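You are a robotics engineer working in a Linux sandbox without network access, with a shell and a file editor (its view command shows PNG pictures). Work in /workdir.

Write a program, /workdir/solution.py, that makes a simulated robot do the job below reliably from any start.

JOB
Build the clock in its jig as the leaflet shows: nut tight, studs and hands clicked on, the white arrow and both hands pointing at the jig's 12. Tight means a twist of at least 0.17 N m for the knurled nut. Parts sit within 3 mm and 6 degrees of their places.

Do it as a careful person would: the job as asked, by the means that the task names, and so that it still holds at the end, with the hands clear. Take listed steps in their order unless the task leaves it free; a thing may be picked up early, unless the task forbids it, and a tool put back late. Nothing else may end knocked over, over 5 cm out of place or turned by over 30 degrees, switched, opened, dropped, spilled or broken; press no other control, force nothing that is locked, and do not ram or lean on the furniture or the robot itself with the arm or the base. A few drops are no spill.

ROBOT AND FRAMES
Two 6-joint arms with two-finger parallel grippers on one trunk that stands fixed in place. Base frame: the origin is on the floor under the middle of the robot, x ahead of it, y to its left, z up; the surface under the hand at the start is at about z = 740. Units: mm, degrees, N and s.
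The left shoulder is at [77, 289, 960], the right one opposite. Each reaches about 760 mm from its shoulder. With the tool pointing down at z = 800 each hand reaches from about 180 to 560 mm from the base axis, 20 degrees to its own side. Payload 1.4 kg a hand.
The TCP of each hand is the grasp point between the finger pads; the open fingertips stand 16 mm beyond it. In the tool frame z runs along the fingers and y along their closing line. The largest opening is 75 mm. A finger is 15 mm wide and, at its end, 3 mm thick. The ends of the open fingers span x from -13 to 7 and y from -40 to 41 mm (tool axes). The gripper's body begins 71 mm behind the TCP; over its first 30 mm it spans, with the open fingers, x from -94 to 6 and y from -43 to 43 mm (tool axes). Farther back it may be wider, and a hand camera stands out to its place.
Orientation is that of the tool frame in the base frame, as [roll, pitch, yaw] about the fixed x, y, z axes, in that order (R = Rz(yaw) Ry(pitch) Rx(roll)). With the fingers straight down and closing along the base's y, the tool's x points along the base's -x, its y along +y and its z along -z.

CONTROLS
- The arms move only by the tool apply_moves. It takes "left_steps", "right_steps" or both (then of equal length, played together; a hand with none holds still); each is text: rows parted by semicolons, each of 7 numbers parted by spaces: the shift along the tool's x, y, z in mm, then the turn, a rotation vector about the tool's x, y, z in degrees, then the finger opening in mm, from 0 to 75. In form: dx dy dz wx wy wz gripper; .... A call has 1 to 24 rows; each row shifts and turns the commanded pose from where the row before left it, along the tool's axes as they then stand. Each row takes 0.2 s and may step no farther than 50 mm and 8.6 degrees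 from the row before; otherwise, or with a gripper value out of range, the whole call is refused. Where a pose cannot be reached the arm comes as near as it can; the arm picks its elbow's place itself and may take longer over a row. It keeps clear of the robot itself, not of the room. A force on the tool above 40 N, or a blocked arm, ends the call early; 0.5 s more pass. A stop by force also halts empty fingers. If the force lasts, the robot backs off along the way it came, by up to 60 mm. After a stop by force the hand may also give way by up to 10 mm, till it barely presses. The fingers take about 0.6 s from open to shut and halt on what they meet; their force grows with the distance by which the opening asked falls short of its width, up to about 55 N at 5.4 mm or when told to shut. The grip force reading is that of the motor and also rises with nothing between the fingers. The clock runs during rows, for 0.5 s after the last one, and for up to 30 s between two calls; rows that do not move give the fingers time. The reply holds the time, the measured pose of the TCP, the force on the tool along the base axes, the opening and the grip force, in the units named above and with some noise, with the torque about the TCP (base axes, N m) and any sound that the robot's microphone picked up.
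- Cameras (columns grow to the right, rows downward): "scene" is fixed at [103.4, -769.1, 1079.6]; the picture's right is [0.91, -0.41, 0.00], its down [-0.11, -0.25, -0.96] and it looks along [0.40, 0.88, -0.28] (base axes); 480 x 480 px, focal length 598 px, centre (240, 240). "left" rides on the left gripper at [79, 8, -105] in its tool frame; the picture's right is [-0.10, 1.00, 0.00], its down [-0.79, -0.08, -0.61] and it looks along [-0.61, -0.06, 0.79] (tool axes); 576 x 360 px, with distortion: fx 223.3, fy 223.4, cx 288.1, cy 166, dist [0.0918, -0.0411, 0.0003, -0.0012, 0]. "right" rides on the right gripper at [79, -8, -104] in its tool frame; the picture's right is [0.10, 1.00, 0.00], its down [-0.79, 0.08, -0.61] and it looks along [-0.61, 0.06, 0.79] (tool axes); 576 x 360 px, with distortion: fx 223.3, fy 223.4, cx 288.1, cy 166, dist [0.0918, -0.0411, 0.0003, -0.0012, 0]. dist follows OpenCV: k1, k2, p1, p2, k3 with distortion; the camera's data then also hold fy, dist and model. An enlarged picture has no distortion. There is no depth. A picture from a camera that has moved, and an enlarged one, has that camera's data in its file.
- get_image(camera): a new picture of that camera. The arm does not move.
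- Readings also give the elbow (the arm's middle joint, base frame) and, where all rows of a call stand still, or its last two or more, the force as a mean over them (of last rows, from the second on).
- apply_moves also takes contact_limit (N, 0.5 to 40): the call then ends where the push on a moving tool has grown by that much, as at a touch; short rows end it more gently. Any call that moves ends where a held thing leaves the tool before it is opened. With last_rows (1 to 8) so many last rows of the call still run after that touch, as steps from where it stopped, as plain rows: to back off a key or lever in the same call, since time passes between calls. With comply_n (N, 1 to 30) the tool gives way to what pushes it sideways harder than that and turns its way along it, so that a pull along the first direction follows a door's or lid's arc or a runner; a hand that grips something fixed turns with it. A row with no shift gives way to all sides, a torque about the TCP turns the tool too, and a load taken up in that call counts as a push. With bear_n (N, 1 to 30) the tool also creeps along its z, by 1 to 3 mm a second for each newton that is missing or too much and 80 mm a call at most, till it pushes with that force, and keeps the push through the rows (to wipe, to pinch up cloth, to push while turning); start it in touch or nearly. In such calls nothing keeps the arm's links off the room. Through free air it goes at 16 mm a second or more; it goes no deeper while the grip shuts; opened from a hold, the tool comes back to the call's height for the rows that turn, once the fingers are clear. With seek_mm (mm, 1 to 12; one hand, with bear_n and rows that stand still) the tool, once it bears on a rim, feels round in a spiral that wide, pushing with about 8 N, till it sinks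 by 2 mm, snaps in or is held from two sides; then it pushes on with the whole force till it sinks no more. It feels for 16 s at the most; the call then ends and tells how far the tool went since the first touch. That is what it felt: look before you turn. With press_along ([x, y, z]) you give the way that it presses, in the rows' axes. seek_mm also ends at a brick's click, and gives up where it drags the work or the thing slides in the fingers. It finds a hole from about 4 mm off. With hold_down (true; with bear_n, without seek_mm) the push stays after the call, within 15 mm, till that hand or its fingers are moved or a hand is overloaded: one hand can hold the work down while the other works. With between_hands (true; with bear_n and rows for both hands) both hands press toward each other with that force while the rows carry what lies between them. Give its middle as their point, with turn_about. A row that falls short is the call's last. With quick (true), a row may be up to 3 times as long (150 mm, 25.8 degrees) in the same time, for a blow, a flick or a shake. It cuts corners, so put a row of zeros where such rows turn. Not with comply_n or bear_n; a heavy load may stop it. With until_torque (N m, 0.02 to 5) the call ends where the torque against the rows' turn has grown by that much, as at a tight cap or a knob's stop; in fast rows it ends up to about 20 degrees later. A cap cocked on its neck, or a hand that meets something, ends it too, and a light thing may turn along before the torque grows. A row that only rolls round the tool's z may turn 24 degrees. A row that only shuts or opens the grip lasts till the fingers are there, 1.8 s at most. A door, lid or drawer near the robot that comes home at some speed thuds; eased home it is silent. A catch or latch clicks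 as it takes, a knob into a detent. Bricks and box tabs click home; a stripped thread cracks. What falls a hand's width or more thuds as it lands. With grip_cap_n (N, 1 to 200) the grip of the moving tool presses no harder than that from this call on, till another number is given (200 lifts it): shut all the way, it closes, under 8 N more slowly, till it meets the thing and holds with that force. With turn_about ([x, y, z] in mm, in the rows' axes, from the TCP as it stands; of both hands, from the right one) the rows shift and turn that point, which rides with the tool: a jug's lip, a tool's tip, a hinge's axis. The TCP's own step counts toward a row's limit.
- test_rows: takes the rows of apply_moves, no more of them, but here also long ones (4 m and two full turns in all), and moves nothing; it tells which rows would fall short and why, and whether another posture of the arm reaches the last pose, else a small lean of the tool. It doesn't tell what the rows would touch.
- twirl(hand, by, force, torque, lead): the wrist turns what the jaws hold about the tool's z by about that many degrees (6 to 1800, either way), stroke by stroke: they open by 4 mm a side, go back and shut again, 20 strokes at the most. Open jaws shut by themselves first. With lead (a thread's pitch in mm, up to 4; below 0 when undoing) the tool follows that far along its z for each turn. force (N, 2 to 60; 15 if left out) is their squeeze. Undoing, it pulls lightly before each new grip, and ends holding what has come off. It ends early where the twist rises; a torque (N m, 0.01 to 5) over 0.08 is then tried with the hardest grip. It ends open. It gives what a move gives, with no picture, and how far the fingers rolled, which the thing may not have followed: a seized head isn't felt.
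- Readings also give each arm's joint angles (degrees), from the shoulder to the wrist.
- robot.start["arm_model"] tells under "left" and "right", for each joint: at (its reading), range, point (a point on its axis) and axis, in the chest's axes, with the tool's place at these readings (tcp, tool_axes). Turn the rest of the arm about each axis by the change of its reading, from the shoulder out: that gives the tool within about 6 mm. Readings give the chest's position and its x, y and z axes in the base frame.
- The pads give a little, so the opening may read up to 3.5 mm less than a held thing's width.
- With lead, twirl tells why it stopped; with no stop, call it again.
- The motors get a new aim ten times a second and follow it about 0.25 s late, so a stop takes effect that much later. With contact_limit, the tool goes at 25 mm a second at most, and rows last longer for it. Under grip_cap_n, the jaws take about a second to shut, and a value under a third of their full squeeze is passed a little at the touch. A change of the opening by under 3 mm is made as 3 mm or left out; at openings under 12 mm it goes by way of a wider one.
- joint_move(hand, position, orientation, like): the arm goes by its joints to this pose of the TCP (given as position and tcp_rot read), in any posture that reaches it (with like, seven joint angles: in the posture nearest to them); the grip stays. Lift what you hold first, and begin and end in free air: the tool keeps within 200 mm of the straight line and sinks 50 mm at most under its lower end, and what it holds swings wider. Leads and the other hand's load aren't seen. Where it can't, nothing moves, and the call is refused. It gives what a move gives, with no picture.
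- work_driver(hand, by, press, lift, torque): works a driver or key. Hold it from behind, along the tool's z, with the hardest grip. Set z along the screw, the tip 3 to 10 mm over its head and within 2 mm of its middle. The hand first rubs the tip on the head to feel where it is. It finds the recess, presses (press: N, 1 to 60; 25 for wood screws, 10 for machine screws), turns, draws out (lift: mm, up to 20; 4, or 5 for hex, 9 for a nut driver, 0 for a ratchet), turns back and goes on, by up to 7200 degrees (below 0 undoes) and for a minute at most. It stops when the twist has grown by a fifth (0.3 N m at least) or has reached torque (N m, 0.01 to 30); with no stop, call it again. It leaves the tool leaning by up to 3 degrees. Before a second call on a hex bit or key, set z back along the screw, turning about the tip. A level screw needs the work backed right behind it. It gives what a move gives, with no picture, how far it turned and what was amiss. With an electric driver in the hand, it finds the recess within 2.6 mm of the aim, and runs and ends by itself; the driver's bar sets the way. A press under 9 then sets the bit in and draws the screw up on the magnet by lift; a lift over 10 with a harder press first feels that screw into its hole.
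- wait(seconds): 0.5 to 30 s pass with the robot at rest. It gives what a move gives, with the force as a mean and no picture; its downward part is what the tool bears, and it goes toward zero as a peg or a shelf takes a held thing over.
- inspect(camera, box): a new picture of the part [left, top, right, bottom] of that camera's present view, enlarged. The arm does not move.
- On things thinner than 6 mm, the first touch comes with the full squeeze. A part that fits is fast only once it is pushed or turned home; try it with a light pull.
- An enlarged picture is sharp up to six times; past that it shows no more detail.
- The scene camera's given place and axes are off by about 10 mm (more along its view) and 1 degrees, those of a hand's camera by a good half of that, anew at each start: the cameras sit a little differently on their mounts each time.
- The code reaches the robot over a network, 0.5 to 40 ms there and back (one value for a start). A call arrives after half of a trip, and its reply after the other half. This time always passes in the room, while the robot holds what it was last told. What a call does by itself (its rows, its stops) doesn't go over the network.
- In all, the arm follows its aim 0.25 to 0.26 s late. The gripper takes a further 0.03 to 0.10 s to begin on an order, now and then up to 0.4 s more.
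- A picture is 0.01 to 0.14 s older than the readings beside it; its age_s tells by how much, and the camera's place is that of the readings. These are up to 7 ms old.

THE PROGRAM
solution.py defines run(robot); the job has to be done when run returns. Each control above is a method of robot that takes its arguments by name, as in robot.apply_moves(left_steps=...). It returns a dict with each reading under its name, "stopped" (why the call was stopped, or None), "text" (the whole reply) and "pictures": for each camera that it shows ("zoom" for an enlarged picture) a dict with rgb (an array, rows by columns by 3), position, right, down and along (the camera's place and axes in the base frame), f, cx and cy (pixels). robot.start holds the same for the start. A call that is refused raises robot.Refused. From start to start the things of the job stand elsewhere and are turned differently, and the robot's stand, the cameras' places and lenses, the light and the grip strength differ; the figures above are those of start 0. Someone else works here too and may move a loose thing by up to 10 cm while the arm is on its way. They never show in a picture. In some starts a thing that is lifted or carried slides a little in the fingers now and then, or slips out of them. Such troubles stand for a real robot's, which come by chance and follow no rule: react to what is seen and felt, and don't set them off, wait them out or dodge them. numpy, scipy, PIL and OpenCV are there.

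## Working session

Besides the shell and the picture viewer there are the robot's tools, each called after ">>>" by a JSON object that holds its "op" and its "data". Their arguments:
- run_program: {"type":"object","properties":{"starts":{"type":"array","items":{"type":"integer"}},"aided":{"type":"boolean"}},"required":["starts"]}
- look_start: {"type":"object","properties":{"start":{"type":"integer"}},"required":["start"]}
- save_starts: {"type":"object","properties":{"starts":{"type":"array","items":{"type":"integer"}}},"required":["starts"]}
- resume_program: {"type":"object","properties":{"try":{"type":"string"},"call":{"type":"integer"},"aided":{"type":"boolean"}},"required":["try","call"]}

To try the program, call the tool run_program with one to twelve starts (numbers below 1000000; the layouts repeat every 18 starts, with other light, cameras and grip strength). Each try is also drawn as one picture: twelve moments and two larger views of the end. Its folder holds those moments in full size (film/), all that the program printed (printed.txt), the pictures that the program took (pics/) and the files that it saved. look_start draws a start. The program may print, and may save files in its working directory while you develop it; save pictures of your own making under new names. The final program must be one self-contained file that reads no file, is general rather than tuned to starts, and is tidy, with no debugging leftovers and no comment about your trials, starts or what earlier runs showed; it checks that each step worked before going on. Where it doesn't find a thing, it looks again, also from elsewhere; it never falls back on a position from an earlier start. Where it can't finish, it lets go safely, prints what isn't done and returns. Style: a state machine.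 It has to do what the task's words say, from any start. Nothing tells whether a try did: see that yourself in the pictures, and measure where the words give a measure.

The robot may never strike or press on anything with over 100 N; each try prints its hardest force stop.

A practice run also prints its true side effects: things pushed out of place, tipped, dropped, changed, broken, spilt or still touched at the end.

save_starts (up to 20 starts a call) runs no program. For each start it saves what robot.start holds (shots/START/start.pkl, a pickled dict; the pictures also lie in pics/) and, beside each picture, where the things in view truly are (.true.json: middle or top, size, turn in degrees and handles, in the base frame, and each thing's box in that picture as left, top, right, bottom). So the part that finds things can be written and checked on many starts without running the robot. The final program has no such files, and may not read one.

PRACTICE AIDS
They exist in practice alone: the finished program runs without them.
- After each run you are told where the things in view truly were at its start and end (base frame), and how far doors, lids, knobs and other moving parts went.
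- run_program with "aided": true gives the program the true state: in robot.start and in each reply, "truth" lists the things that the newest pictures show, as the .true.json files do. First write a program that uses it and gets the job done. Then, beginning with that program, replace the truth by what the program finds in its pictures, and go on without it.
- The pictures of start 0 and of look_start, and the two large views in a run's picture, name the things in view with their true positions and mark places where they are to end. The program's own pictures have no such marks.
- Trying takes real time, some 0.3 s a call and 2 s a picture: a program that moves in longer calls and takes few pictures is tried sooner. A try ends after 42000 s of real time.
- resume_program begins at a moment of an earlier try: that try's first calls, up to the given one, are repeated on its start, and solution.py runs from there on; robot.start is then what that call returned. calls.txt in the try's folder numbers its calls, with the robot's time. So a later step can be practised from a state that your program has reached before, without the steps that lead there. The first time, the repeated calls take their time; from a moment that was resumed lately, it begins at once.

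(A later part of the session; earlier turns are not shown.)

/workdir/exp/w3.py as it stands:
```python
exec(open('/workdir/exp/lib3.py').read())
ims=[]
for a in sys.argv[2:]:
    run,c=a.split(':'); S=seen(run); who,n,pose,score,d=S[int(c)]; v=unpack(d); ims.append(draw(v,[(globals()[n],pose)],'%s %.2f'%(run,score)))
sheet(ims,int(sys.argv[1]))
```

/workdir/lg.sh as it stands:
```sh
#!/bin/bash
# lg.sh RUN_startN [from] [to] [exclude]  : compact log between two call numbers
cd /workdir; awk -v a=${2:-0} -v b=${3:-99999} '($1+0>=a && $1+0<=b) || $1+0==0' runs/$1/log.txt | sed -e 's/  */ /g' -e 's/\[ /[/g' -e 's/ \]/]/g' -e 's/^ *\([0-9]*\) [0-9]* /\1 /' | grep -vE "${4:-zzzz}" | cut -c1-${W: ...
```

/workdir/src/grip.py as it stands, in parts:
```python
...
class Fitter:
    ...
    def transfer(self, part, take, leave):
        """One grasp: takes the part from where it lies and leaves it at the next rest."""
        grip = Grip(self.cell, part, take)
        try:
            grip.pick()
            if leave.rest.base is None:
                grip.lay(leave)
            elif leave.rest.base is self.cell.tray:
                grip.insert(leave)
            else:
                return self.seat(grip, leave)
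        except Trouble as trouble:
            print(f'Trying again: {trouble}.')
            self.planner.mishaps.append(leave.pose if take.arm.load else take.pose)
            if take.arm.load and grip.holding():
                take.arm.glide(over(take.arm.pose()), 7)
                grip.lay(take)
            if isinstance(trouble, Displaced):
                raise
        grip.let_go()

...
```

>>> {"op": "run_program", "data": {"starts": [40,41,42,43,52,45,46,47,48,49,51,53]}}

```text
start 40: the program ran to its end; ended at 2499 s after 1528 calls; force stops 0; side effects: none; picture: runs/065_start40/film.png
truly, at the start (base frame, mm): clock jig middle [416.0, 202.0, 764.0], turned 103.0 degrees; clock movement middle [423.0, -307.0, 768.0], turned 62.0 degrees; rubber gasket middle [353.0, -210.0, 759.0], turned -90.0 degrees; poured clock face middle [411.0, 512.0, 782.0], turned -64.0 degrees; brass washer middle [288.0, -210.0, 758.0], turned -90.0 degrees; knurled nut middle [471.0, -123.0, 754.0], turned 25.0 degrees; quarter stud middle [260.0, 39.0, 748.0], turned 84.0 degrees; hour stud middle [315.0, -66.0, 759.0], turned -90.0 degrees; hour stud middle [401.0, -136.0, 755.0], turned 83.0 degrees; quarter stud middle [271.0, -154.0, 759.0], turned -90.0 degrees; hour stud middle [361.0, 41.0, 746.0], turned -86.0 degrees; hour stud middle [224.0, -24.0, 746.0], turned 43.0 degrees; quarter stud middle [315.0, -110.0, 759.0], turned -90.0 degrees; hour stud middle [359.0, -154.0, 759.0], turned -90.0 degrees; hour stud middle [314.0, 10.0, 755.0], turned 50.0 degrees; quarter stud middle [390.0, -82.0, 757.0], turned 50.0 degrees
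truly, at the end (base frame, mm): clock jig middle [416.0, 202.0, 764.0], turned 103.0 degrees; clock movement middle [417.0, 203.0, 790.0], turned 103.0 degrees; rubber gasket middle [425.0, 204.0, 780.0], turned -54.0 degrees; poured clock face middle [426.0, 204.0, 785.0], turned 105.0 degrees; brass washer middle [424.0, 204.0, 789.0], turned 18.0 degrees; knurled nut middle [425.0, 204.0, 795.0], turned 34.0 degrees; quarter stud middle [447.0, 123.0, 790.0], turned 128.0 degrees; hour stud middle [485.0, 144.0, 790.0], turned -53.0 degrees; hour stud middle [485.0, 263.0, 790.0], turned 160.0 degrees; quarter stud middle [507.0, 226.0, 790.0], turned -42.0 degrees; hour stud middle [403.0, 123.0, 790.0], turned 144.0 degrees; hour stud middle [366.0, 145.0, 790.0], turned -117.0 degrees; quarter stud middle [344.0, 183.0, 790.0], turned -54.0 degrees; hour stud middle [507.0, 182.0, 790.0], turned -43.0 degrees; hour stud middle [344.0, 226.0, 790.0], turned 49.0 degrees; quarter stud middle [404.0, 285.0, 790.0], turned 95.0 degrees

start 41: the program ran to its end; ended at 3191 s after 1901 calls; force stops 0; side effects: none; picture: runs/065_start41/film.png
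truly, at the start (base frame, mm): clock jig middle [618.0, 190.0, 764.0], turned -90.0 degrees; clock movement middle [542.0, -349.0, 768.0], turned 165.0 degrees; rubber gasket middle [503.0, -210.0, 759.0], turned -90.0 degrees; poured clock face middle [544.0, 514.0, 782.0], turned -55.0 degrees; brass washer middle [438.0, -210.0, 758.0], turned -90.0 degrees; knurled nut middle [621.0, -121.0, 754.0], turned -31.0 degrees; quarter stud middle [370.0, -28.0, 748.0], turned -65.0 degrees; hour stud middle [465.0, -66.0, 759.0], turned -90.0 degrees; hour stud middle [544.0, -122.0, 755.0], turned -175.0 degrees; quarter stud middle [378.0, -169.0, 748.0], turned 176.0 degrees; hour stud middle [446.0, 109.0, 746.0], turned -171.0 degrees; hour stud middle [362.0, -66.0, 746.0], turned -92.0 degrees; quarter stud middle [465.0, -110.0, 759.0], turned -90.0 degrees; hour stud middle [509.0, -154.0, 759.0], turned -90.0 degrees; hour stud middle [482.0, 52.0, 746.0], turned -68.0 degrees; quarter stud middle [509.0, -66.0, 759.0], turned -90.0 degrees
truly, at the end (base frame, mm): clock jig middle [618.0, 190.0, 764.0], turned -90.0 degrees; clock movement middle [615.0, 191.0, 790.0], turned -90.0 degrees; rubber gasket middle [608.0, 191.0, 780.0], turned -35.0 degrees; poured clock face middle [608.0, 190.0, 785.0], turned -90.0 degrees; brass washer middle [607.0, 191.0, 789.0], turned 130.0 degrees; knurled nut middle [607.0, 191.0, 795.0], turned -10.0 degrees; quarter stud middle [692.0, 191.0, 790.0], turned -23.0 degrees; hour stud middle [565.0, 263.0, 790.0], turned -48.0 degrees; hour stud middle [650.0, 118.0, 790.0], turned -121.0 degrees; quarter stud middle [524.0, 190.0, 790.0], turned -144.0 degrees; hour stud middle [680.0, 233.0, 790.0], turned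 -5.0 degrees; hour stud middle [535.0, 148.0, 790.0], turned 133.0 degrees; quarter stud middle [607.0, 274.0, 790.0], turned -48.0 degrees; hour stud middle [535.0, 232.0, 790.0], turned -45.0 degrees; hour stud middle [681.0, 149.0, 790.0], turned -30.0 degrees; quarter stud middle [608.0, 106.0, 790.0], turned -70.0 degrees

start 42: the program ran to its end; ended at 2687 s after 2053 calls; force stops 0; side effects: none; picture: runs/065_start42/film.png
truly, at the start (base frame, mm): clock jig middle [544.0, 144.0, 764.0], turned -92.0 degrees; clock movement middle [594.0, -334.0, 768.0], turned 103.0 degrees; rubber gasket middle [415.0, -212.0, 759.0], turned -89.0 degrees; poured clock face middle [437.0, 550.0, 782.0], turned -55.0 degrees; brass washer middle [350.0, -213.0, 758.0], turned -89.0 degrees; knurled nut middle [515.0, -126.0, 754.0], turned 57.0 degrees; quarter stud middle [294.0, 81.0, 748.0], turned 30.0 degrees; hour stud middle [375.0, -69.0, 759.0], turned -89.0 degrees; hour stud middle [420.0, -112.0, 759.0], turned -89.0 degrees; quarter stud middle [333.0, -157.0, 759.0], turned -89.0 degrees; hour stud middle [468.0, -35.0, 755.0], turned 56.0 degrees; hour stud middle [276.0, -53.0, 746.0], turned 41.0 degrees; quarter stud middle [376.0, -113.0, 759.0], turned -89.0 degrees; hour stud middle [421.0, -156.0, 759.0], turned -89.0 degrees; hour stud middle [375.0, -25.0, 759.0], turned -89.0 degrees; quarter stud middle [419.0, -68.0, 759.0], turned -89.0 degrees
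truly, at the end (base frame, mm): clock jig middle [544.0, 144.0, 764.0], turned -92.0 degrees; clock movement middle [541.0, 144.0, 790.0], turned -92.0 degrees; rubber gasket middle [534.0, 145.0, 780.0], turned -38.0 degrees; poured clock face middle [533.0, 145.0, 785.0], turned -92.0 degrees; brass washer middle [533.0, 145.0, 789.0], turned 129.0 degrees; knurled nut middle [533.0, 145.0, 795.0], turned 63.0 degrees; quarter stud middle [450.0, 148.0, 790.0], turned 47.0 degrees; hour stud middle [488.0, 74.0, 790.0], turned -69.0 degrees; hour stud middle [463.0, 190.0, 790.0], turned -39.0 degrees; quarter stud middle [530.0, 61.0, 790.0], turned -50.0 degrees; hour stud middle [572.0, 70.0, 790.0], turned -110.0 degrees; hour stud middle [604.0, 100.0, 790.0], turned -89.0 degrees; quarter stud middle [537.0, 229.0, 790.0], turned -51.0 degrees; hour stud middle [459.0, 106.0, 790.0], turned -61.0 degrees; hour stud middle [495.0, 219.0, 790.0], turned -53.0 degrees; quarter stud middle [617.0, 141.0, 790.0], turned -54.0 degrees

start 43: the program ran to its end; ended at 2834 s after 1859 calls; force stops 0; side effects: none; picture: runs/065_start43/film.png
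truly, at the start (base frame, mm): clock jig middle [568.0, 190.0, 764.0], turned -90.0 degrees; clock movement middle [621.0, -38.0, 777.0], turned 65.0 degrees; rubber gasket middle [453.0, -210.0, 759.0], turned -90.0 degrees; poured clock face middle [545.0, 525.0, 782.0], turned -59.0 degrees; brass washer middle [388.0, -210.0, 758.0], turned -90.0 degrees; knurled nut middle [603.0, -110.0, 754.0], turned -90.0 degrees; quarter stud middle [350.0, 29.0, 748.0], turned -1.0 degrees; hour stud middle [415.0, -66.0, 759.0], turned -90.0 degrees; hour stud middle [459.0, -110.0, 759.0], turned -90.0 degrees; quarter stud middle [371.0, -154.0, 759.0], turned -90.0 degrees; hour stud middle [482.0, 61.0, 746.0], turned -86.0 degrees; hour stud middle [324.0, -65.0, 746.0], turned -111.0 degrees; quarter stud middle [415.0, -110.0, 759.0], turned -90.0 degrees; hour stud middle [459.0, -154.0, 759.0], turned -90.0 degrees; hour stud middle [365.0, 69.0, 746.0], turned 138.0 degrees; quarter stud middle [459.0, -66.0, 759.0], turned -90.0 degrees
truly, at the end (base frame, mm): clock jig middle [568.0, 190.0, 764.0], turned -90.0 degrees; clock movement middle [565.0, 190.0, 790.0], turned -90.0 degrees; rubber gasket middle [558.0, 190.0, 780.0], turned 3.0 degrees; poured clock face middle [558.0, 190.0, 785.0], turned -91.0 degrees; brass washer middle [557.0, 190.0, 789.0], turned -114.0 degrees; knurled nut middle [557.0, 190.0, 795.0], turned -65.0 degrees; quarter stud middle [556.0, 106.0, 790.0], turned -64.0 degrees; hour stud middle [630.0, 146.0, 790.0], turned -60.0 degrees; quarter stud middle [560.0, 274.0, 790.0], turned -42.0 degrees; hour stud middle [632.0, 230.0, 790.0], turned 149.0 degrees; hour stud middle [598.0, 116.0, 790.0], turned 134.0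 degrees; quarter stud middle [474.0, 192.0, 790.0], turned -52.0 degrees; hour stud middle [602.0, 262.0, 790.0], turned -44.0 degrees; hour stud middle [484.0, 150.0, 790.0], turned -106.0 degrees; quarter stud middle [642.0, 188.0, 790.0], turned -60.0 degrees; hour stud middle [514.0, 118.0, 790.0], turned 134.0 degrees

start 52: the program ran to its end; ended at 2945 s after 1953 calls; force stops 0; side effects: none; picture: runs/065_start52/film.png
truly, at the start (base frame, mm): clock jig middle [471.0, 57.0, 764.0], turned 180.0 degrees; clock movement middle [358.0, -423.0, 768.0], turned -74.0 degrees; rubber gasket middle [403.0, -310.0, 759.0], turned -90.0 degrees; poured clock face middle [456.0, 415.0, 782.0], turned -55.0 degrees; brass washer middle [338.0, -310.0, 758.0], turned -90.0 degrees; knurled nut middle [573.0, -209.0, 754.0], turned 103.0 degrees; quarter stud middle [306.0, -41.0, 748.0], turned -27.0 degrees; hour stud middle [365.0, -166.0, 759.0], turned -90.0 degrees; hour stud middle [409.0, -210.0, 759.0], turned -90.0 degrees; quarter stud middle [264.0, -233.0, 748.0], turned -67.0 degrees; hour stud middle [434.0, -91.0, 755.0], turned 141.0 degrees; hour stud middle [278.0, -122.0, 746.0], turned 166.0 degrees; quarter stud middle [365.0, -210.0, 759.0], turned -90.0 degrees; hour stud middle [409.0, -254.0, 759.0], turned -90.0 degrees; hour stud middle [316.0, 116.0, 746.0], turned -145.0 degrees; quarter stud middle [409.0, -166.0, 759.0], turned -90.0 degrees
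truly, at the end (base frame, mm): clock jig middle [471.0, 57.0, 764.0], turned -180.0 degrees; clock movement middle [471.0, 59.0, 790.0], turned -179.0 degrees; rubber gasket middle [470.0, 67.0, 780.0], turned -55.0 degrees; poured clock face middle [471.0, 67.0, 785.0], turned -180.0 degrees; brass washer middle [471.0, 67.0, 789.0], turned -42.0 degrees; knurled nut middle [471.0, 67.0, 795.0], turned 120.0 degrees; quarter stud middle [387.0, 67.0, 790.0], turned -6.0 degrees; hour stud middle [430.0, -6.0, 790.0], turned -79.0 degrees; hour stud middle [398.0, 109.0, 790.0], turned -49.0 degrees; quarter stud middle [472.0, -17.0, 790.0], turned -98.0 degrees; hour stud middle [544.0, 25.0, 790.0], turned -87.0 degrees; hour stud middle [513.0, 140.0, 790.0], turned -56.0 degrees; quarter stud middle [555.0, 68.0, 790.0], turned -64.0 degrees; hour stud middle [514.0, -5.0, 790.0], turned -67.0 degrees; hour stud middle [429.0, 140.0, 790.0], turned 131.0 degrees; quarter stud middle [471.0, 151.0, 790.0], turned -53.0 degrees

start 45: the program ran to its end; ended at 2640 s after 1552 calls; force stops 0; side effects: none; picture: runs/065_start45/film.png
truly, at the start (base frame, mm): clock jig middle [525.0, 245.0, 764.0], turned -54.0 degrees; clock movement middle [662.0, -6.0, 774.0], turned 99.0 degrees; rubber gasket middle [453.0, -160.0, 759.0], turned -90.0 degrees; poured clock face middle [515.0, 573.0, 782.0], turned -66.0 degrees; brass washer middle [388.0, -160.0, 758.0], turned -90.0 degrees; knurled nut middle [573.0, -56.0, 754.0], turned -42.0 degrees; quarter stud middle [322.0, 50.0, 748.0], turned 104.0 degrees; hour stud middle [415.0, -16.0, 759.0], turned -90.0 degrees; hour stud middle [504.0, -66.0, 755.0], turned 178.0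 degrees; quarter stud middle [311.0, -87.0, 748.0], turned -147.0 degrees; hour stud middle [509.0, 75.0, 746.0], turned -61.0 degrees; hour stud middle [334.0, -1.0, 746.0], turned -148.0 degrees; quarter stud middle [415.0, -60.0, 759.0], turned -90.0 degrees; hour stud middle [459.0, -104.0, 759.0], turned -90.0 degrees; hour stud middle [430.0, 73.0, 746.0], turned -58.0 degrees; quarter stud middle [508.0, -24.0, 757.0], turned -134.0 degrees
truly, at the end (base frame, mm): clock jig middle [525.0, 245.0, 764.0], turned -54.0 degrees; clock movement middle [522.0, 244.0, 790.0], turned -54.0 degrees; rubber gasket middle [516.0, 239.0, 780.0], turned -40.0 degrees; poured clock face middle [516.0, 240.0, 785.0], turned -53.0 degrees; brass washer middle [515.0, 239.0, 789.0], turned 91.0 degrees; knurled nut middle [516.0, 239.0, 795.0], turned 16.0 degrees; quarter stud middle [465.0, 307.0, 790.0], turned 149.0 degrees; hour stud middle [483.0, 163.0, 790.0], turned -68.0 degrees; hour stud middle [432.0, 230.0, 790.0], turned 127.0 degrees; quarter stud middle [583.0, 290.0, 790.0], turned 27.0 degrees; hour stud middle [439.0, 273.0, 790.0], turned 0.0 degrees; hour stud middle [506.0, 323.0, 790.0], turned 175.0 degrees; quarter stud middle [566.0, 173.0, 790.0], turned -63.0 degrees; hour stud middle [599.0, 250.0, 790.0], turned -54.0 degrees; hour stud middle [593.0, 207.0, 790.0], turned 121.0 degrees; quarter stud middle [449.0, 190.0, 790.0], turned -116.0 degrees

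start 46: the program ran to its end; ended at 3016 s after 2284 calls; force stops 0; side effects: ck stud on the floor; picture: runs/065_start46/film.png
truly, at the start (base frame, mm): clock jig middle [573.0, 199.0, 764.0], turned 8.0 degrees; clock movement middle [656.0, -8.0, 775.0], turned 23.0 degrees; rubber gasket middle [453.0, -210.0, 759.0], turned -90.0 degrees; poured clock face middle [515.0, 531.0, 782.0], turned -61.0 degrees; brass washer middle [388.0, -210.0, 758.0], turned -90.0 degrees; knurled nut middle [603.0, -110.0, 754.0], turned -90.0 degrees; quarter stud middle [355.0, 72.0, 748.0], turned 134.0 degrees; hour stud middle [415.0, -66.0, 759.0], turned -90.0 degrees; hour stud middle [495.0, -121.0, 755.0], turned -103.0 degrees; quarter stud middle [371.0, -154.0, 759.0], turned -90.0 degrees; hour stud middle [412.0, 67.0, 746.0], turned -7.0 degrees; hour stud middle [318.0, -64.0, 746.0], turned -126.0 degrees; quarter stud middle [415.0, -110.0, 759.0], turned -90.0 degrees; hour stud middle [459.0, -154.0, 759.0], turned -90.0 degrees; hour stud middle [419.0, 7.0, 755.0], turned 90.0 degrees; quarter stud middle [486.0, -78.0, 757.0], turned -110.0 degrees
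truly, at the end (base frame, mm): clock jig middle [572.0, 199.0, 764.0], turned 8.0 degrees; clock movement middle [572.0, 197.0, 790.0], turned 8.0 degrees; rubber gasket middle [573.0, 190.0, 780.0], turned -29.0 degrees; poured clock face middle [573.0, 190.0, 785.0], turned 8.0 degrees; brass washer middle [573.0, 189.0, 789.0], turned -133.0 degrees; quarter stud middle [561.0, 273.0, 790.0], turned 170.0 degrees; hour stud middle [521.0, 255.0, 790.0], turned -44.0 degrees; hour stud middle [508.0, 137.0, 790.0], turned -132.0 degrees; quarter stud middle [586.0, 106.0, 790.0], turned -61.0 degrees; hour stud middle [201.0, -61.0, 6.0], turned -120.0 degrees; hour stud middle [604.0, 268.0, 790.0], turned 152.0 degrees; quarter stud middle [656.0, 202.0, 790.0], turned -53.0 degrees; hour stud middle [639.0, 242.0, 790.0], turned -50.0 degrees; hour stud middle [626.0, 124.0, 790.0], turned -93.0 degrees; quarter stud middle [490.0, 177.0, 790.0], turned -83.0 degrees; hour stud middle [495.0, 220.0, 790.0], turned -178.0 degrees

start 47: the program ran to its end; ended at 3682 s after 2253 calls; force stops 0; side effects: none; picture: runs/065_start47/film.png
truly, at the start (base frame, mm): clock jig middle [418.0, 140.0, 764.0], turned -90.0 degrees; clock movement middle [440.0, -55.0, 777.0], turned -9.0 degrees; rubber gasket middle [313.0, -276.0, 759.0], turned -89.0 degrees; poured clock face middle [369.0, 503.0, 782.0], turned -93.0 degrees; brass washer middle [248.0, -278.0, 758.0], turned -89.0 degrees; knurled nut middle [415.0, -147.0, 754.0], turned -13.0 degrees; quarter stud middle [200.0, -62.0, 757.0], turned -65.0 degrees; hour stud middle [272.0, -133.0, 759.0], turned -89.0 degrees; hour stud middle [317.0, -176.0, 759.0],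 turned -89.0 degrees; quarter stud middle [193.0, -254.0, 748.0], turned 29.0 degrees; hour stud middle [290.0, -27.0, 746.0], turned 146.0 degrees; hour stud middle [192.0, 46.0, 746.0], turned 169.0 degrees; quarter stud middle [273.0, -177.0, 759.0], turned -89.0 degrees; hour stud middle [318.0, -220.0, 759.0], turned -89.0 degrees; hour stud middle [274.0, 19.0, 746.0], turned -139.0 degrees; quarter stud middle [316.0, -132.0, 759.0], turned -89.0 degrees
truly, at the end (base frame, mm): clock jig middle [418.0, 140.0, 764.0], turned -90.0 degrees; clock movement middle [415.0, 139.0, 790.0], turned -90.0 degrees; rubber gasket middle [407.0, 139.0, 780.0], turned -99.0 degrees; poured clock face middle [408.0, 139.0, 785.0], turned -87.0 degrees; brass washer middle [407.0, 139.0, 789.0], turned -166.0 degrees; knurled nut middle [407.0, 139.0, 795.0], turned 13.0 degrees; quarter stud middle [492.0, 144.0, 790.0], turned -113.0 degrees; hour stud middle [446.0, 214.0, 790.0], turned -34.0 degrees; hour stud middle [338.0, 93.0, 790.0], turned -55.0 degrees; quarter stud middle [324.0, 135.0, 790.0], turned 173.0 degrees; hour stud middle [333.0, 177.0, 790.0], turned 17.0 degrees; hour stud middle [478.0, 185.0, 790.0], turned 130.0 degrees; quarter stud middle [412.0, 55.0, 790.0], turned -105.0 degrees; hour stud middle [483.0, 101.0, 790.0], turned -44.0 degrees; hour stud middle [362.0, 210.0, 790.0], turned 120.0 degrees; quarter stud middle [403.0, 223.0, 790.0], turned -36.0 degrees

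start 48: the program ran to its end; ended at 2778 s after 1656 calls; force stops 0; side effects: none; picture: runs/065_start48/film.png
truly, at the start (base frame, mm): clock jig middle [522.0, 188.0, 764.0], turned -19.0 degrees; clock movement middle [623.0, -180.0, 772.0], turned 102.0 degrees; rubber gasket middle [403.0, -210.0, 759.0], turned -90.0 degrees; poured clock face middle [426.0, 534.0, 782.0], turned -63.0 degrees; brass washer middle [338.0, -210.0, 758.0], turned -90.0 degrees; knurled nut middle [504.0, -86.0, 754.0], turned 149.0 degrees; quarter stud middle [281.0, -12.0, 748.0], turned -104.0 degrees; hour stud middle [365.0, -66.0, 759.0], turned -90.0 degrees; hour stud middle [438.0, -116.0, 755.0], turned -65.0 degrees; quarter stud middle [262.0, -188.0, 748.0], turned -66.0 degrees; hour stud middle [407.0, 30.0, 746.0], turned 129.0 degrees; hour stud middle [321.0, -66.0, 759.0], turned -90.0 degrees; quarter stud middle [365.0, -110.0, 759.0], turned -90.0 degrees; hour stud middle [409.0, -154.0, 759.0], turned -90.0 degrees; hour stud middle [379.0, 8.0, 755.0], turned 14.0 degrees; quarter stud middle [409.0, -66.0, 759.0], turned -90.0 degrees
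truly, at the end (base frame, mm): clock jig middle [522.0, 189.0, 764.0], turned -19.0 degrees; clock movement middle [521.0, 187.0, 790.0], turned -19.0 degrees; rubber gasket middle [519.0, 180.0, 780.0], turned -13.0 degrees; poured clock face middle [519.0, 180.0, 785.0], turned -19.0 degrees; brass washer middle [519.0, 180.0, 789.0], turned 173.0 degrees; knurled nut middle [519.0, 180.0, 795.0], turned 118.0 degrees; quarter stud middle [547.0, 259.0, 790.0], turned -56.0 degrees; hour stud middle [437.0, 164.0, 790.0], turned -57.0 degrees; hour stud middle [602.0, 195.0, 790.0], turned 131.0 degrees; quarter stud middle [599.0, 152.0, 790.0], turned -104.0 degrees; hour stud middle [583.0, 235.0, 790.0], turned -100.0 degrees; hour stud middle [456.0, 125.0, 790.0], turned -61.0 degrees; quarter stud middle [440.0, 207.0, 790.0], turned -50.0 degrees; hour stud middle [574.0, 116.0, 790.0], turned -61.0 degrees; hour stud middle [465.0, 243.0, 790.0], turned 62.0 degrees; quarter stud middle [492.0, 100.0, 790.0], turned -80.0 degrees

start 49: the program ran to its end; ended at 2617 s after 1669 calls; force stops 0; side effects: none; picture: runs/065_start49/film.png
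truly, at the start (base frame, mm): clock jig middle [419.0, 174.0, 764.0], turned 176.0 degrees; clock movement middle [411.0, -9.0, 773.0], turned -158.0 degrees; rubber gasket middle [303.0, -260.0, 759.0], turned -90.0 degrees; poured clock face middle [359.0, 504.0, 782.0], turned -75.0 degrees; brass washer middle [238.0, -260.0, 758.0], turned -90.0 degrees; knurled nut middle [426.0, -143.0, 754.0], turned 20.0 degrees; quarter stud middle [173.0, -74.0, 748.0], turned 154.0 degrees; hour stud middle [265.0, -116.0, 759.0], turned -90.0 degrees; hour stud middle [360.0, -162.0, 755.0], turned -13.0 degrees; quarter stud middle [167.0, -232.0, 748.0], turned 111.0 degrees; hour stud middle [315.0, -2.0, 746.0], turned -114.0 degrees; hour stud middle [221.0, -116.0, 759.0], turned -90.0 degrees; quarter stud middle [265.0, -160.0, 759.0], turned -90.0 degrees; hour stud middle [309.0, -204.0, 759.0], turned -90.0 degrees; hour stud middle [235.0, 65.0, 746.0], turned 4.0 degrees; quarter stud middle [333.0, -112.0, 757.0], turned 80.0 degrees
truly, at the end (base frame, mm): clock jig middle [419.0, 174.0, 764.0], turned 176.0 degrees; clock movement middle [418.0, 177.0, 790.0], turned 176.0 degrees; rubber gasket middle [419.0, 185.0, 780.0], turned -33.0 degrees; poured clock face middle [418.0, 185.0, 785.0], turned 175.0 degrees; brass washer middle [418.0, 185.0, 789.0], turned -43.0 degrees; knurled nut middle [419.0, 185.0, 795.0], turned 43.0 degrees; quarter stud middle [335.0, 192.0, 790.0], turned 140.0 degrees; hour stud middle [454.0, 109.0, 790.0], turned -54.0 degrees; hour stud middle [383.0, 261.0, 790.0], turned 41.0 degrees; quarter stud middle [412.0, 101.0, 790.0], turned -75.0 degrees; hour stud middle [487.0, 137.0, 790.0], turned 133.0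 degrees; hour stud middle [466.0, 254.0, 790.0], turned -14.0 degrees; quarter stud middle [502.0, 178.0, 790.0], turned -64.0 degrees; hour stud middle [343.0, 149.0, 790.0], turned -74.0 degrees; hour stud middle [349.0, 233.0, 790.0], turned 36.0 degrees; quarter stud middle [425.0, 269.0, 790.0], turned 129.0 degrees

start 51: the program ran to its end; ended at 2226 s after 1412 calls; force stops 0; side effects: none; picture: runs/065_start51/film.png
truly, at the start (base frame, mm): clock jig middle [468.0, 290.0, 764.0], turned -90.0 degrees; clock movement middle [283.0, 325.0, 768.0], turned -142.0 degrees; rubber gasket middle [359.0, -106.0, 759.0], turned -92.0 degrees; poured clock face middle [441.0, 564.0, 782.0], turned -72.0 degrees; brass washer middle [294.0, -104.0, 758.0], turned -92.0 degrees; knurled nut middle [477.0, -19.0, 754.0], turned 39.0 degrees; quarter stud middle [259.0, 145.0, 748.0], turned -82.0 degrees; hour stud middle [326.0, 39.0, 759.0], turned -92.0 degrees; hour stud middle [422.0, -12.0, 755.0], turned 71.0 degrees; quarter stud middle [279.0, -47.0, 759.0], turned -92.0 degrees; hour stud middle [366.0, 122.0, 746.0], turned 9.0 degrees; hour stud middle [244.0, 26.0, 746.0], turned -171.0 degrees; quarter stud middle [324.0, -5.0, 759.0], turned -92.0 degrees; hour stud middle [392.0, -46.0, 755.0], turned 110.0 degrees; hour stud middle [287.0, 216.0, 746.0], turned 29.0 degrees; quarter stud middle [370.0, 37.0, 759.0], turned -92.0 degrees
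truly, at the end (base frame, mm): clock jig middle [468.0, 290.0, 764.0], turned -90.0 degrees; clock movement middle [465.0, 290.0, 790.0], turned -90.0 degrees; rubber gasket middle [457.0, 290.0, 780.0], turned -50.0 degrees; poured clock face middle [457.0, 290.0, 785.0], turned -90.0 degrees; brass washer middle [457.0, 290.0, 789.0], turned 25.0 degrees; knurled nut middle [457.0, 290.0, 795.0], turned 72.0 degrees; quarter stud middle [541.0, 290.0, 790.0], turned -2.0 degrees; hour stud middle [530.0, 332.0, 790.0], turned -50.0 degrees; hour stud middle [499.0, 218.0, 790.0], turned -110.0 degrees; quarter stud middle [457.0, 374.0, 790.0], turned -16.0 degrees; hour stud middle [384.0, 333.0, 790.0], turned -121.0 degrees; hour stud middle [530.0, 248.0, 790.0], turned 170.0 degrees; quarter stud middle [457.0, 206.0, 790.0], turned -60.0 degrees; hour stud middle [499.0, 363.0, 790.0], turned 106.0 degrees; hour stud middle [415.0, 218.0, 790.0], turned -157.0 degrees; quarter stud middle [373.0, 291.0, 790.0], turned -53.0 degrees

start 53: the program ran to its end; ended at 2542 s after 1485 calls; force stops 0; side effects: none; picture: runs/065_start53/film.png
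truly, at the start (base frame, mm): clock jig middle [568.0, 190.0, 764.0], turned -90.0 degrees; clock movement middle [378.0, 159.0, 768.0], turned 141.0 degrees; rubber gasket middle [453.0, -210.0, 759.0], turned -90.0 degrees; poured clock face middle [524.0, 526.0, 782.0], turned -44.0 degrees; brass washer middle [388.0, -210.0, 758.0], turned -90.0 degrees; knurled nut middle [633.0, -100.0, 754.0], turned 20.0 degrees; quarter stud middle [310.0, -45.0, 748.0], turned 167.0 degrees; hour stud middle [415.0, -66.0, 759.0], turned -90.0 degrees; hour stud middle [459.0, -110.0, 759.0], turned -90.0 degrees; quarter stud middle [330.0, -159.0, 748.0], turned 97.0 degrees; hour stud middle [480.0, 50.0, 746.0], turned -120.0 degrees; hour stud middle [371.0, -66.0, 759.0], turned -90.0 degrees; quarter stud middle [415.0, -110.0, 759.0], turned -90.0 degrees; hour stud middle [485.0, -155.0, 757.0], turned -90.0 degrees; hour stud middle [436.0, 51.0, 746.0], turned 96.0 degrees; quarter stud middle [495.0, -70.0, 757.0], turned 4.0 degrees
truly, at the end (base frame, mm): clock jig middle [568.0, 190.0, 764.0], turned -90.0 degrees; clock movement middle [565.0, 190.0, 790.0], turned -90.0 degrees; rubber gasket middle [557.0, 190.0, 780.0], turned -33.0 degrees; poured clock face middle [558.0, 191.0, 785.0], turned -91.0 degrees; brass washer middle [558.0, 190.0, 789.0], turned -110.0 degrees; knurled nut middle [557.0, 190.0, 795.0], turned 81.0 degrees; quarter stud middle [556.0, 107.0, 790.0], turned -163.0 degrees; hour stud middle [486.0, 234.0, 790.0], turned -50.0 degrees; hour stud middle [631.0, 232.0, 790.0], turned -48.0 degrees; quarter stud middle [642.0, 190.0, 790.0], turned 176.0 degrees; hour stud middle [514.0, 119.0, 790.0], turned 156.0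 degrees; hour stud middle [517.0, 264.0, 790.0], turned -42.0 degrees; quarter stud middle [559.0, 275.0, 790.0], turned -42.0 degrees; hour stud middle [630.0, 148.0, 790.0], turned 166.0 degrees; hour stud middle [484.0, 150.0, 790.0], turned -94.0 degrees; quarter stud middle [474.0, 192.0, 790.0], turned 34.0 degrees
```

```bash
cd /workdir; rm -rf old/src_065; cp -r src old/src_065; grep -E "PRINT|Traceback" runs/065_start*/log.txt | sed 's/runs.065_start//; s/.log.txt//; s/PRINT//; s/Trying again: //; s/arm was stopped: stopped in row//; s/  */ /g' | cut -c1-100
```

```text
40: 477 668 the nut has moved.
40:1528 2499 The clock is built.
41: 520 614 the right 15 (right hand): the held thing left the tool; the commanded pose is now the m
41:1350 2264 the right 8 (right hand): the held thing left the tool; the commanded pose is now the m
41:1901 3191 The clock is built.
42:1271 2088 the hour hand has moved.
42:1287 2123 the hour hand has moved.
42:1435 2237 HOUR_HAND: no loose hour hand is to be seen.
42:1723 2452 HOUR_HAND: no loose hour hand is to be seen.
42:2045 2674 HOUR_HAND: no loose hour hand is to be seen.
42:2053 2687 Not done: the hour hand is not clicked on; the minute hand is not clicked on; the finis
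43:1581 2448 HOUR_STUDS: no loose hour stud is to be seen.
43:1859 2834 The clock is built.
45: 449 640 the left 5 (left hand): the held thing left the tool; the commanded pose is now the meas
45:1552 2640 The clock is built.
46: 571 715 the left 4 (left hand): the held thing left the tool; the commanded pose is now the meas
46:1385 2205 the hour stud has moved.
46:1614 2541 HOUR_STUDS: no loose hour stud is to be seen.
46:1928 2770 HOUR_STUDS: no loose hour stud is to be seen.
46:2276 3005 HOUR_STUDS: no loose hour stud is to be seen.
46:2284 3016 Not done: not all hour studs are clicked on; the hour hand is not clicked on; the minut
47: 383 442 the gasket does not find its place on the movement.
47:1119 1854 the hour stud has moved.
47:1130 1876 the hour stud has moved.
47:1373 2290 the hour stud does not find its place on the face.
47:1612 2684 the hour stud does not find its place on the face.
47:1753 2899 the hour stud does not find its place on the face.
47:1893 3106 the hour stud does not find its place on the face.
47:2253 3682 The clock is built.
48: 504 656 the left 5 (left hand): the held thing left the tool; the commanded pose is now the meas
48:1187 1954 the hour stud has moved.
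48:1571 2697 the minute hand has moved.
48:1656 2778 The clock is built.
49: 70 103 SURVEY: the right camera has no view of [ 202. -270. 740.].
49: 354 339 the movement has moved.
49: 541 684 the washer has moved.
49:1405 2297 the hour hand has turned too far between the fingers.
49:1408 2302 HOUR_HAND: the left 12 (left hand): the held thing left the tool; the commanded pose is
49:1591 2545 the minute hand has moved.
49:1669 2617 The clock is built.
51:1412 2226 The clock is built.
52: 438 362 the left 5 (left hand): the held thing left the tool; the commanded pose is now the meas
52:1047 1512 the right 6 (right hand): the held thing left the tool; the commanded pose is now the m
52:1422 2140 the hour stud does not find its place on the face.
52:1606 2437 the hour stud does not find its place on the tray.
52:1739 2631 the hour stud does not find its place on the tray.
52:1953 2945 The clock is built.
53:1485 2542 The clock is built.
```

```bash
cd /workdir && ./lg.sh 065_start42 1255 1300 | cut -c1-170; ./lg.sh 065_start46 1365 1395 | cut -c1-170; grep -n thud runs/065_start46/log.txt | head
```

```text
0 == checkpoint STATE SURVEY real 0 cpu 1
1255 opening 26 l [601.2 101.9 807.7] F [0.51 -0.15 -0.34] gap 26.6
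1256 == checkpoint STATE HOUR_HAND real 2445 cpu 120
1256 == checkpoint install hour hand real 2445 cpu 120
1256 plan hour hand [480.5 -169.1 756.9] y1 l0 l@[480. -169. 757.] h-59 t35 > l@[534. 144. 801.] h-62 t35 face
1259 recognise hour hand True 0.86/0.83/1.00 [482.2 -168.3 756.9] y1 l0.0
1259 plan hour hand [482.2 -168.3 756.9] y1 l0 l@[482. -168. 757.] h-59 t35 > l@[534. 144. 801.] h-62 t35 face
1259 LEG hour hand l0 l@[482. -168. 757.] h-59 t35 > l@[534. 144. 801.] h-62 t35 face
1260 opening 29 l [455.3 -104.2 872.6] F [0.67 -0.5 0.27] gap 28.9
1263 reach l [-0.6 3. -5.7] F [2.8 -2.9 -0.2] gap 28.9
1264 see look HOUR_HAND 0.78/1.00 [483. -168.3 757.8] yaw 1.1 lean 0.1
1270 reach l [0.1 0. 1.5] F [0.1 0.4 1.3] gap 28.9
1271 see look HOUR_HAND 0.29/0.96 [483.1 -166. 756.5] yaw 1.3 lean 0.0
1271 PRINT Trying again: the hour hand has moved.
1273 opening 29 l [480. -164.3 779.8] F [-2.26 2.42 -0.11] gap 28.9
1274 plan hour hand [483. -168.3 757.8] y1 l0 r@[483. -168. 758.] h121 t10 > r@[347. 56. 740.] h90 t10 > l@[347. 56. 740.] h-90 t10 > l@[534. 144. 801.] h-62 t10 face
1280 recognise hour hand True 0.88/0.85/1.00 [475.8 -158.2 757.] y0 l0.0
1280 plan hour hand [475.8 -158.2 757.] y0 l0 r@[476. -158. 757.] h120 t10 > r@[347. 56. 740.] h90 t10 > l@[347. 56. 740.] h-90 t10 > l@[534. 144. 801.] h-62 t10 face
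1280 LEG hour hand l0 r@[476. -158. 757.] h120 t10 > r@[347. 56. 740.] h90 t10 
1281 opening 29 r [465. -157.2 857.2] F [0.08 -0.27 0.06] gap 28.9
1284 reach r [-0.6 -0.3 -0.3] F [-2. 0.2 -0.8] gap 28.9
1285 see look HOUR_HAND 0.86/1.00 [477.7 -158.7 756.9] yaw 0.2 lean 0.0
1286 reach r [0.6 0.3 1.2] F [1.8 1.1 0.2] gap 28.9
1287 see look HOUR_HAND 0.23/0.98 [481. -156.6 756.9] yaw -0.2 lean 0.0
1287 PRINT Trying again: the hour hand has moved.
1289 opening 29 r [477.6 -157.9 778.] F [-0.44 0.05 0.19] gap 28.9
1290 plan hour hand [477.7 -158.7 756.9] y0 l0 r@[478. -159. 757.] h70 t10 > r@[344. 45. 740.] h70 t10 > l@[344. 45. 740.] h-60 t10 > l@[534. 144. 801.] h-62 t10 face
1293 recognise hour hand False 0.46/0.32/1.00 [473.6 -150.8 756.6] y0 l0.0
1296 recognise hour hand False 0.48/0.33/1.00 [473.9 -147. 757.1] y-0 l0.0
0 == checkpoint STATE SURVEY real 0 cpu 1
1368 recognise hour stud True 0.74/0.60/0.78 [413.6 14.2 746.1] y171 l90.0
1373 plan True hour stud [413.6 14.2 746.1] y170 l90 r@[414. 14. 746.] h80 t15 > r@[500. -30. 755.] h60 t15 > l@[500. -30. 755.] h-30 t50 > l@[362. -22. 757.] h-130 t-30 
1373 plan hour stud [413.6 14.2 746.1] y170 l90 r@[414. 14. 746.] h80 t15 > r@[500. -30. 755.] h60 t15 > l@[500. -30. 755.] h-30 t50 > l@[362. -22. 757.] h-130 t-30 tray 
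1376 recognise hour stud True 0.69/0.58/0.66 [414.7 11. 746.1] y169 l90.0
1376 plan True hour stud [414.7 11. 746.1] y170 l90 l@[415. 11. 746.] h-90 t45 > l@[365. 195. 746.] h-20 t40 > r@[365. 195. 746.] h60 t45 > r@[362. -154. 757.] h-40 t-35 
1376 plan hour stud [414.7 11. 746.1] y170 l90 l@[415. 11. 746.] h-90 t45 > l@[365. 195. 746.] h-20 t40 > r@[365. 195. 746.] h60 t45 > r@[362. -154. 757.] h-40 t-35 tray 
1376 LEG hour stud l90 l@[415. 11. 746.] h-90 t45 > l@[365. 195. 746.] h-20 t40 
1377 opening 26 l [232.6 473.7 987.8] F [0.22 0.08 0.28] gap 25.5
1384 reach l [-0.7 0.8 -0.9] F [0.2 0.7 0.2] gap 25.5
1385 see look HOUR_STUD 0.28/0.80 [421. 16.1 749.2] yaw 179.8 lean 89.9
1385 PRINT Trying again: the hour stud has moved.
1387 opening 26 l [408.3 21.9 779.6] F [-0.66 0.23 -0.04] gap 25.5
1388 plan True hour stud [414.7 11. 746.1] y170 l90 l@[415. 11. 746.] h-90 t45 > l@[365. 195. 746.] h-20 t40 > r@[365. 195. 746.] h60 t45 > r@[362. -154. 757.] h-40 t-35 
1388 plan hour stud [414.7 11. 746.1] y170 l90 l@[415. 11. 746.] h-90 t45 > l@[365. 195. 746.] h-20 t40 > r@[365. 195. 746.] h60 t45 > r@[362. -154. 757.] h-40 t-35 tray 
1391 recognise hour stud True 0.76/0.62/0.59 [412.3 6.6 746.2] y166 l90.0
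1391 plan True hour stud [412.3 6.6 746.2] y169 l90 
1391 plan hour stud [412.3 6.6 746.2] y169 l90 
1391 plan True hour stud [412.3 6.6 746.2] y169 l90 
1391 plan hour stud [412.3 6.6 746.2] y169 l90 
872:1416  2302    >> apply_moves heard: thud, thud
```

```bash
cd /workdir && python3 exp/w3.py 3 065_start42:1264 065_start42:1271 065_start42:1287 065_start42:1293 065_start46:1376 065_start46:1385; ./lg.sh 065_start46 1392 1420 | cut -c1-150 | grep -v "plan hour"
```

```text
0 == checkpoint STATE SURVEY real 0 cpu 1
1398 recognise hour stud True 0.67/0.58/1.00 [410.5 8.6 755.] y15 l90.0
1398 LEG hour stud l90 r@[411. 9. 755.] h81 t10 > r@[365. 45. 746.] h60 t10 
1399 opening 26 r [391.3 -11.9 876.9] F [-0.61 -0.76 -0.14] gap 26.5
1402 reach r [-2. -2.3 -3.8] F [-0.2 0. -0.5] gap 26.5
1403 see look HOUR_STUD 0.70/0.94 [411.6 8.1 755.6] yaw 22.8 lean 90.0
1404 reach r [-0.5 0.6 2.1] F [1.5 0.5 -0.5] gap 26.5
1405 see look HOUR_STUD 0.70/1.00 [411.2 8. 755.5] yaw 140.9 lean 90.0
1406 LOWER 3.2 r [405.4 9. 766.8] F [-1.7 -2.6 3.9] gap 26.5
1407 opening 0 r [405.7 9.1 766.9] F [-0.87 -1.05 2.07] gap 14.5
1411 see look HOUR_STUD 0.80/0.68 [361.7 46.7 789.2] yaw 75.9 lean 89.7
1411 held vs plan [2. 3.7 0.3] [-0.2 0.1 -1.9]
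1412 reach r [-0.9 -0.1 0.2] F [0.8 0.4 -0.3] gap 14.5
1413 LOWER 2.4 r [-0.1 -0.4 0.4] F [1.3 0.2 4.1] gap 14.5
1415 opening 26 r [364.1 47. 758.8] F [-0.42 0.17 0.17] gap 25.5
1416 >> apply_moves heard: thud, thud
```

View /workdir/view/a.png

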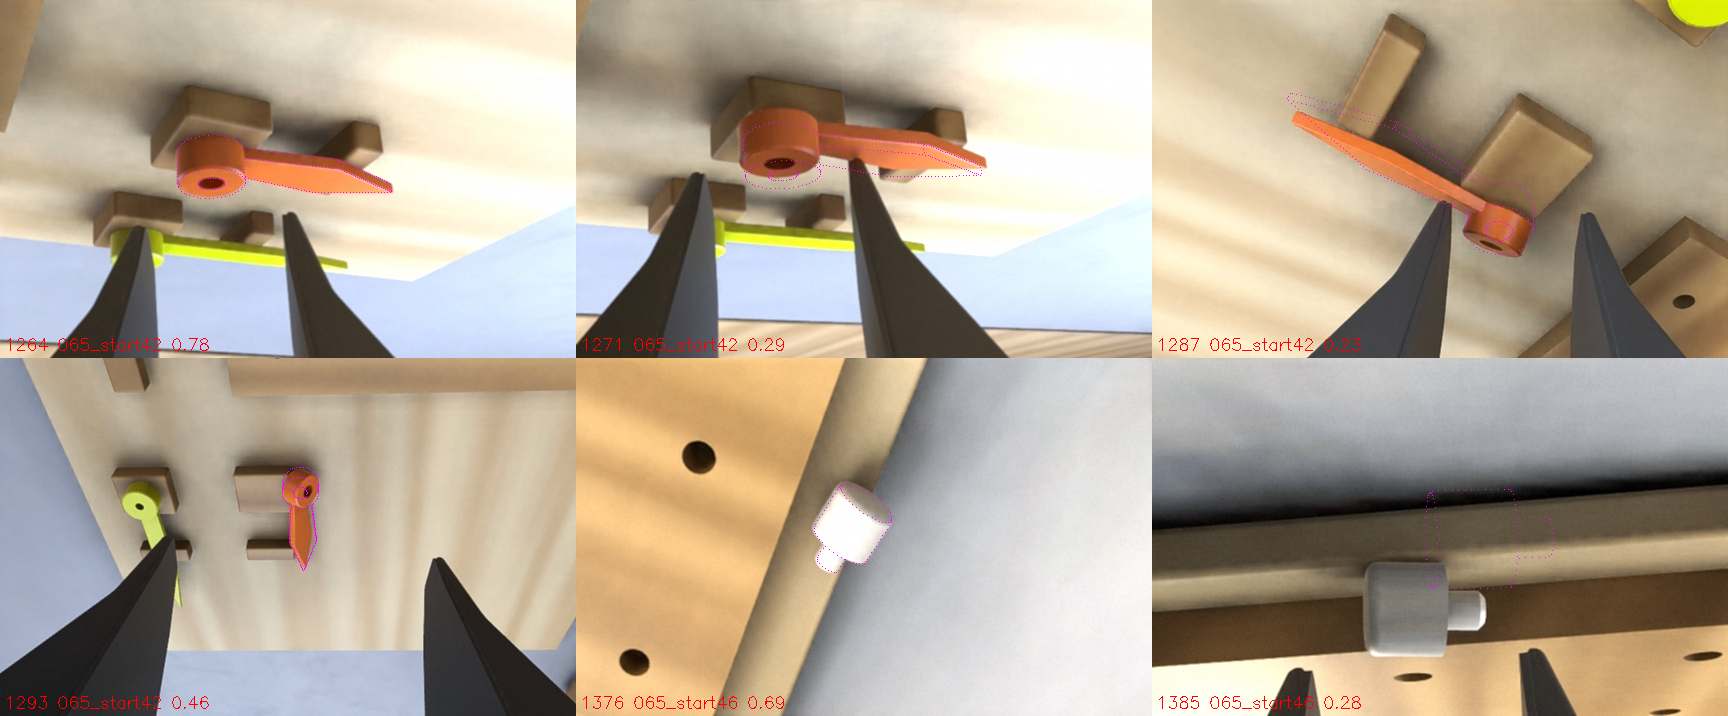

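```bash
cd /workdir && python3 exp/w3.py 3 065_start46:1398 065_start46:1405 065_start46:1411; ./lg.sh 065_start46 1416 1440 | cut -c1-150 | head; grep -E "^141[2-7]" runs/065_start46/calls.txt; grep -h -c "thud" runs/06[2345]_*/log.txt | tr '\n' ' '; grep -n "def clock_hand" -A8 src/models.py; sed -n 8,28p src/models.py
```

```text
0 == checkpoint STATE SURVEY real 0 cpu 1
1416 >> apply_moves heard: thud, thud
1416 plan hour stud [364.6 44.9 747.4] y150 l90 l@[365. 45. 747.] h-30 t45 > l@[362. -22. 757.] h-130 t-35 tray > l@[362. -22. 757.] h-40 t30 tray > l
1422 recognise hour stud True 0.65/0.54/1.00 [363.6 45.9 747.3] y141 l90.0
1422 plan hour stud [363.6 45.9 747.3] y149 l90 l@[364. 46. 747.] h-31 t45 > l@[362. -22. 757.] h-130 t-35 tray > l@[362. -22. 757.] h-40 t30 tray > l
1422 LEG hour stud l90 l@[364. 46. 747.] h-31 t45 > l@[362. -22. 757.] h-130 t-35 tray
1423 opening 26 l [360.6 41.7 876.8] F [-0.25 0.37 -0.05] gap 27.0
1426 reach l [-2.1 1.4 -3.4] F [0.7 0.6 -1.5] gap 27.0
1427 see look HOUR_STUD 0.75/1.00 [364.1 46.5 748.1] yaw 138.1 lean 89.9
1428 reach l [1.1 -0.5 1.9] F [0.1 0.3 1.1] gap 27.0
1412 2296.3 s apply_moves
1413 2297.9 s apply_moves
1414 2298.6 s apply_moves
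1415 2299.9 s apply_moves
1416 2301.7 s apply_moves
1417 2307.6 s apply_moves
1 0 0 0 0 0 0 0 0 0 0 0 0 0 0 1 0 0 0 0 0 1 0 0 0 0 0 0 67:def clock_hand(bore, length, waist):
68-    blade = [(5, -4), (0.6 * length, -waist), (length, 0), (0.6 * length, waist), (5, 4)]
69-    return ring(7.5, bore, 8, prism(blade, 0, 2.5))
70-
71-
72-PEG = 5.4
73-GASKET, WASHER, NUT = ring(14, 4.35, 4), ring(12, 4.3, 2), ring(10.7, 4.3, 10)
74-QUARTER_STUD = stud((7.95, 0), (7.92, 8.9), (7.6, 9.7), (7.1, 10))
75-HOUR_STUD = stud((6, 0), (5.97, 9), (5.75, 9.7))

BOARD_TOP, RACK_TOP = 9.0, 17.0
RACK_HOLES = [shift(x, y, RACK_TOP) for x in (-44, 0, 44) for y in (-66, -22, 22, 66)]
TRAY = Shape(
    [block(-72, 228, -161.7, 98, 0, BOARD_TOP), block(-60, 60, -84, 84, BOARD_TOP, RACK_TOP)]
    + [block(x - 20, x + 20, -128, -116, BOARD_TOP, RACK_TOP) for x in (-27, 38)]
    + [block(x - half, x + half, y - 11.5, y + 11.5, BOARD_TOP, RACK_TOP)
       for x, y, half in ((104, -77, 11), (104, -129.5, 11), (138.3, -77, 3.5), (143.6, -129.5, 3.5))],
    [apply(hole, circle(2.9, 0, corners=12)) for hole in RACK_HOLES], spacing=5)

PLATE_TOP, NEST_TOP, POST_TOP = 22.0, 30.5, 42.0
JIG = Shape(
    [block(-110, 130, -100, 100, 0, PLATE_TOP), block(107.5, 129.5, -14, 14, PLATE_TOP, 48),
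     block(-37, -29, -37, 37, PLATE_TOP, NEST_TOP)]
    + [block(29, 37, 11.5 * b, 37 * b, PLATE_TOP, NEST_TOP) for b in BOTH]
    + [block(16.5 * a, 29 * a, 29 * b, 37 * b, PLATE_TOP, NEST_TOP) for a in BOTH for b in BOTH]
    + [cylinder(9, PLATE_TOP, POST_TOP, 60 * a, 60 * b, 20) for a in BOTH for b in BOTH],
    spacing=4)

STAND_TOP, FACE_TOP = 39.0, 6.0
STAND = Shape([block(-150, 150, -130, 130, 0, BOARD_TOP)]
```

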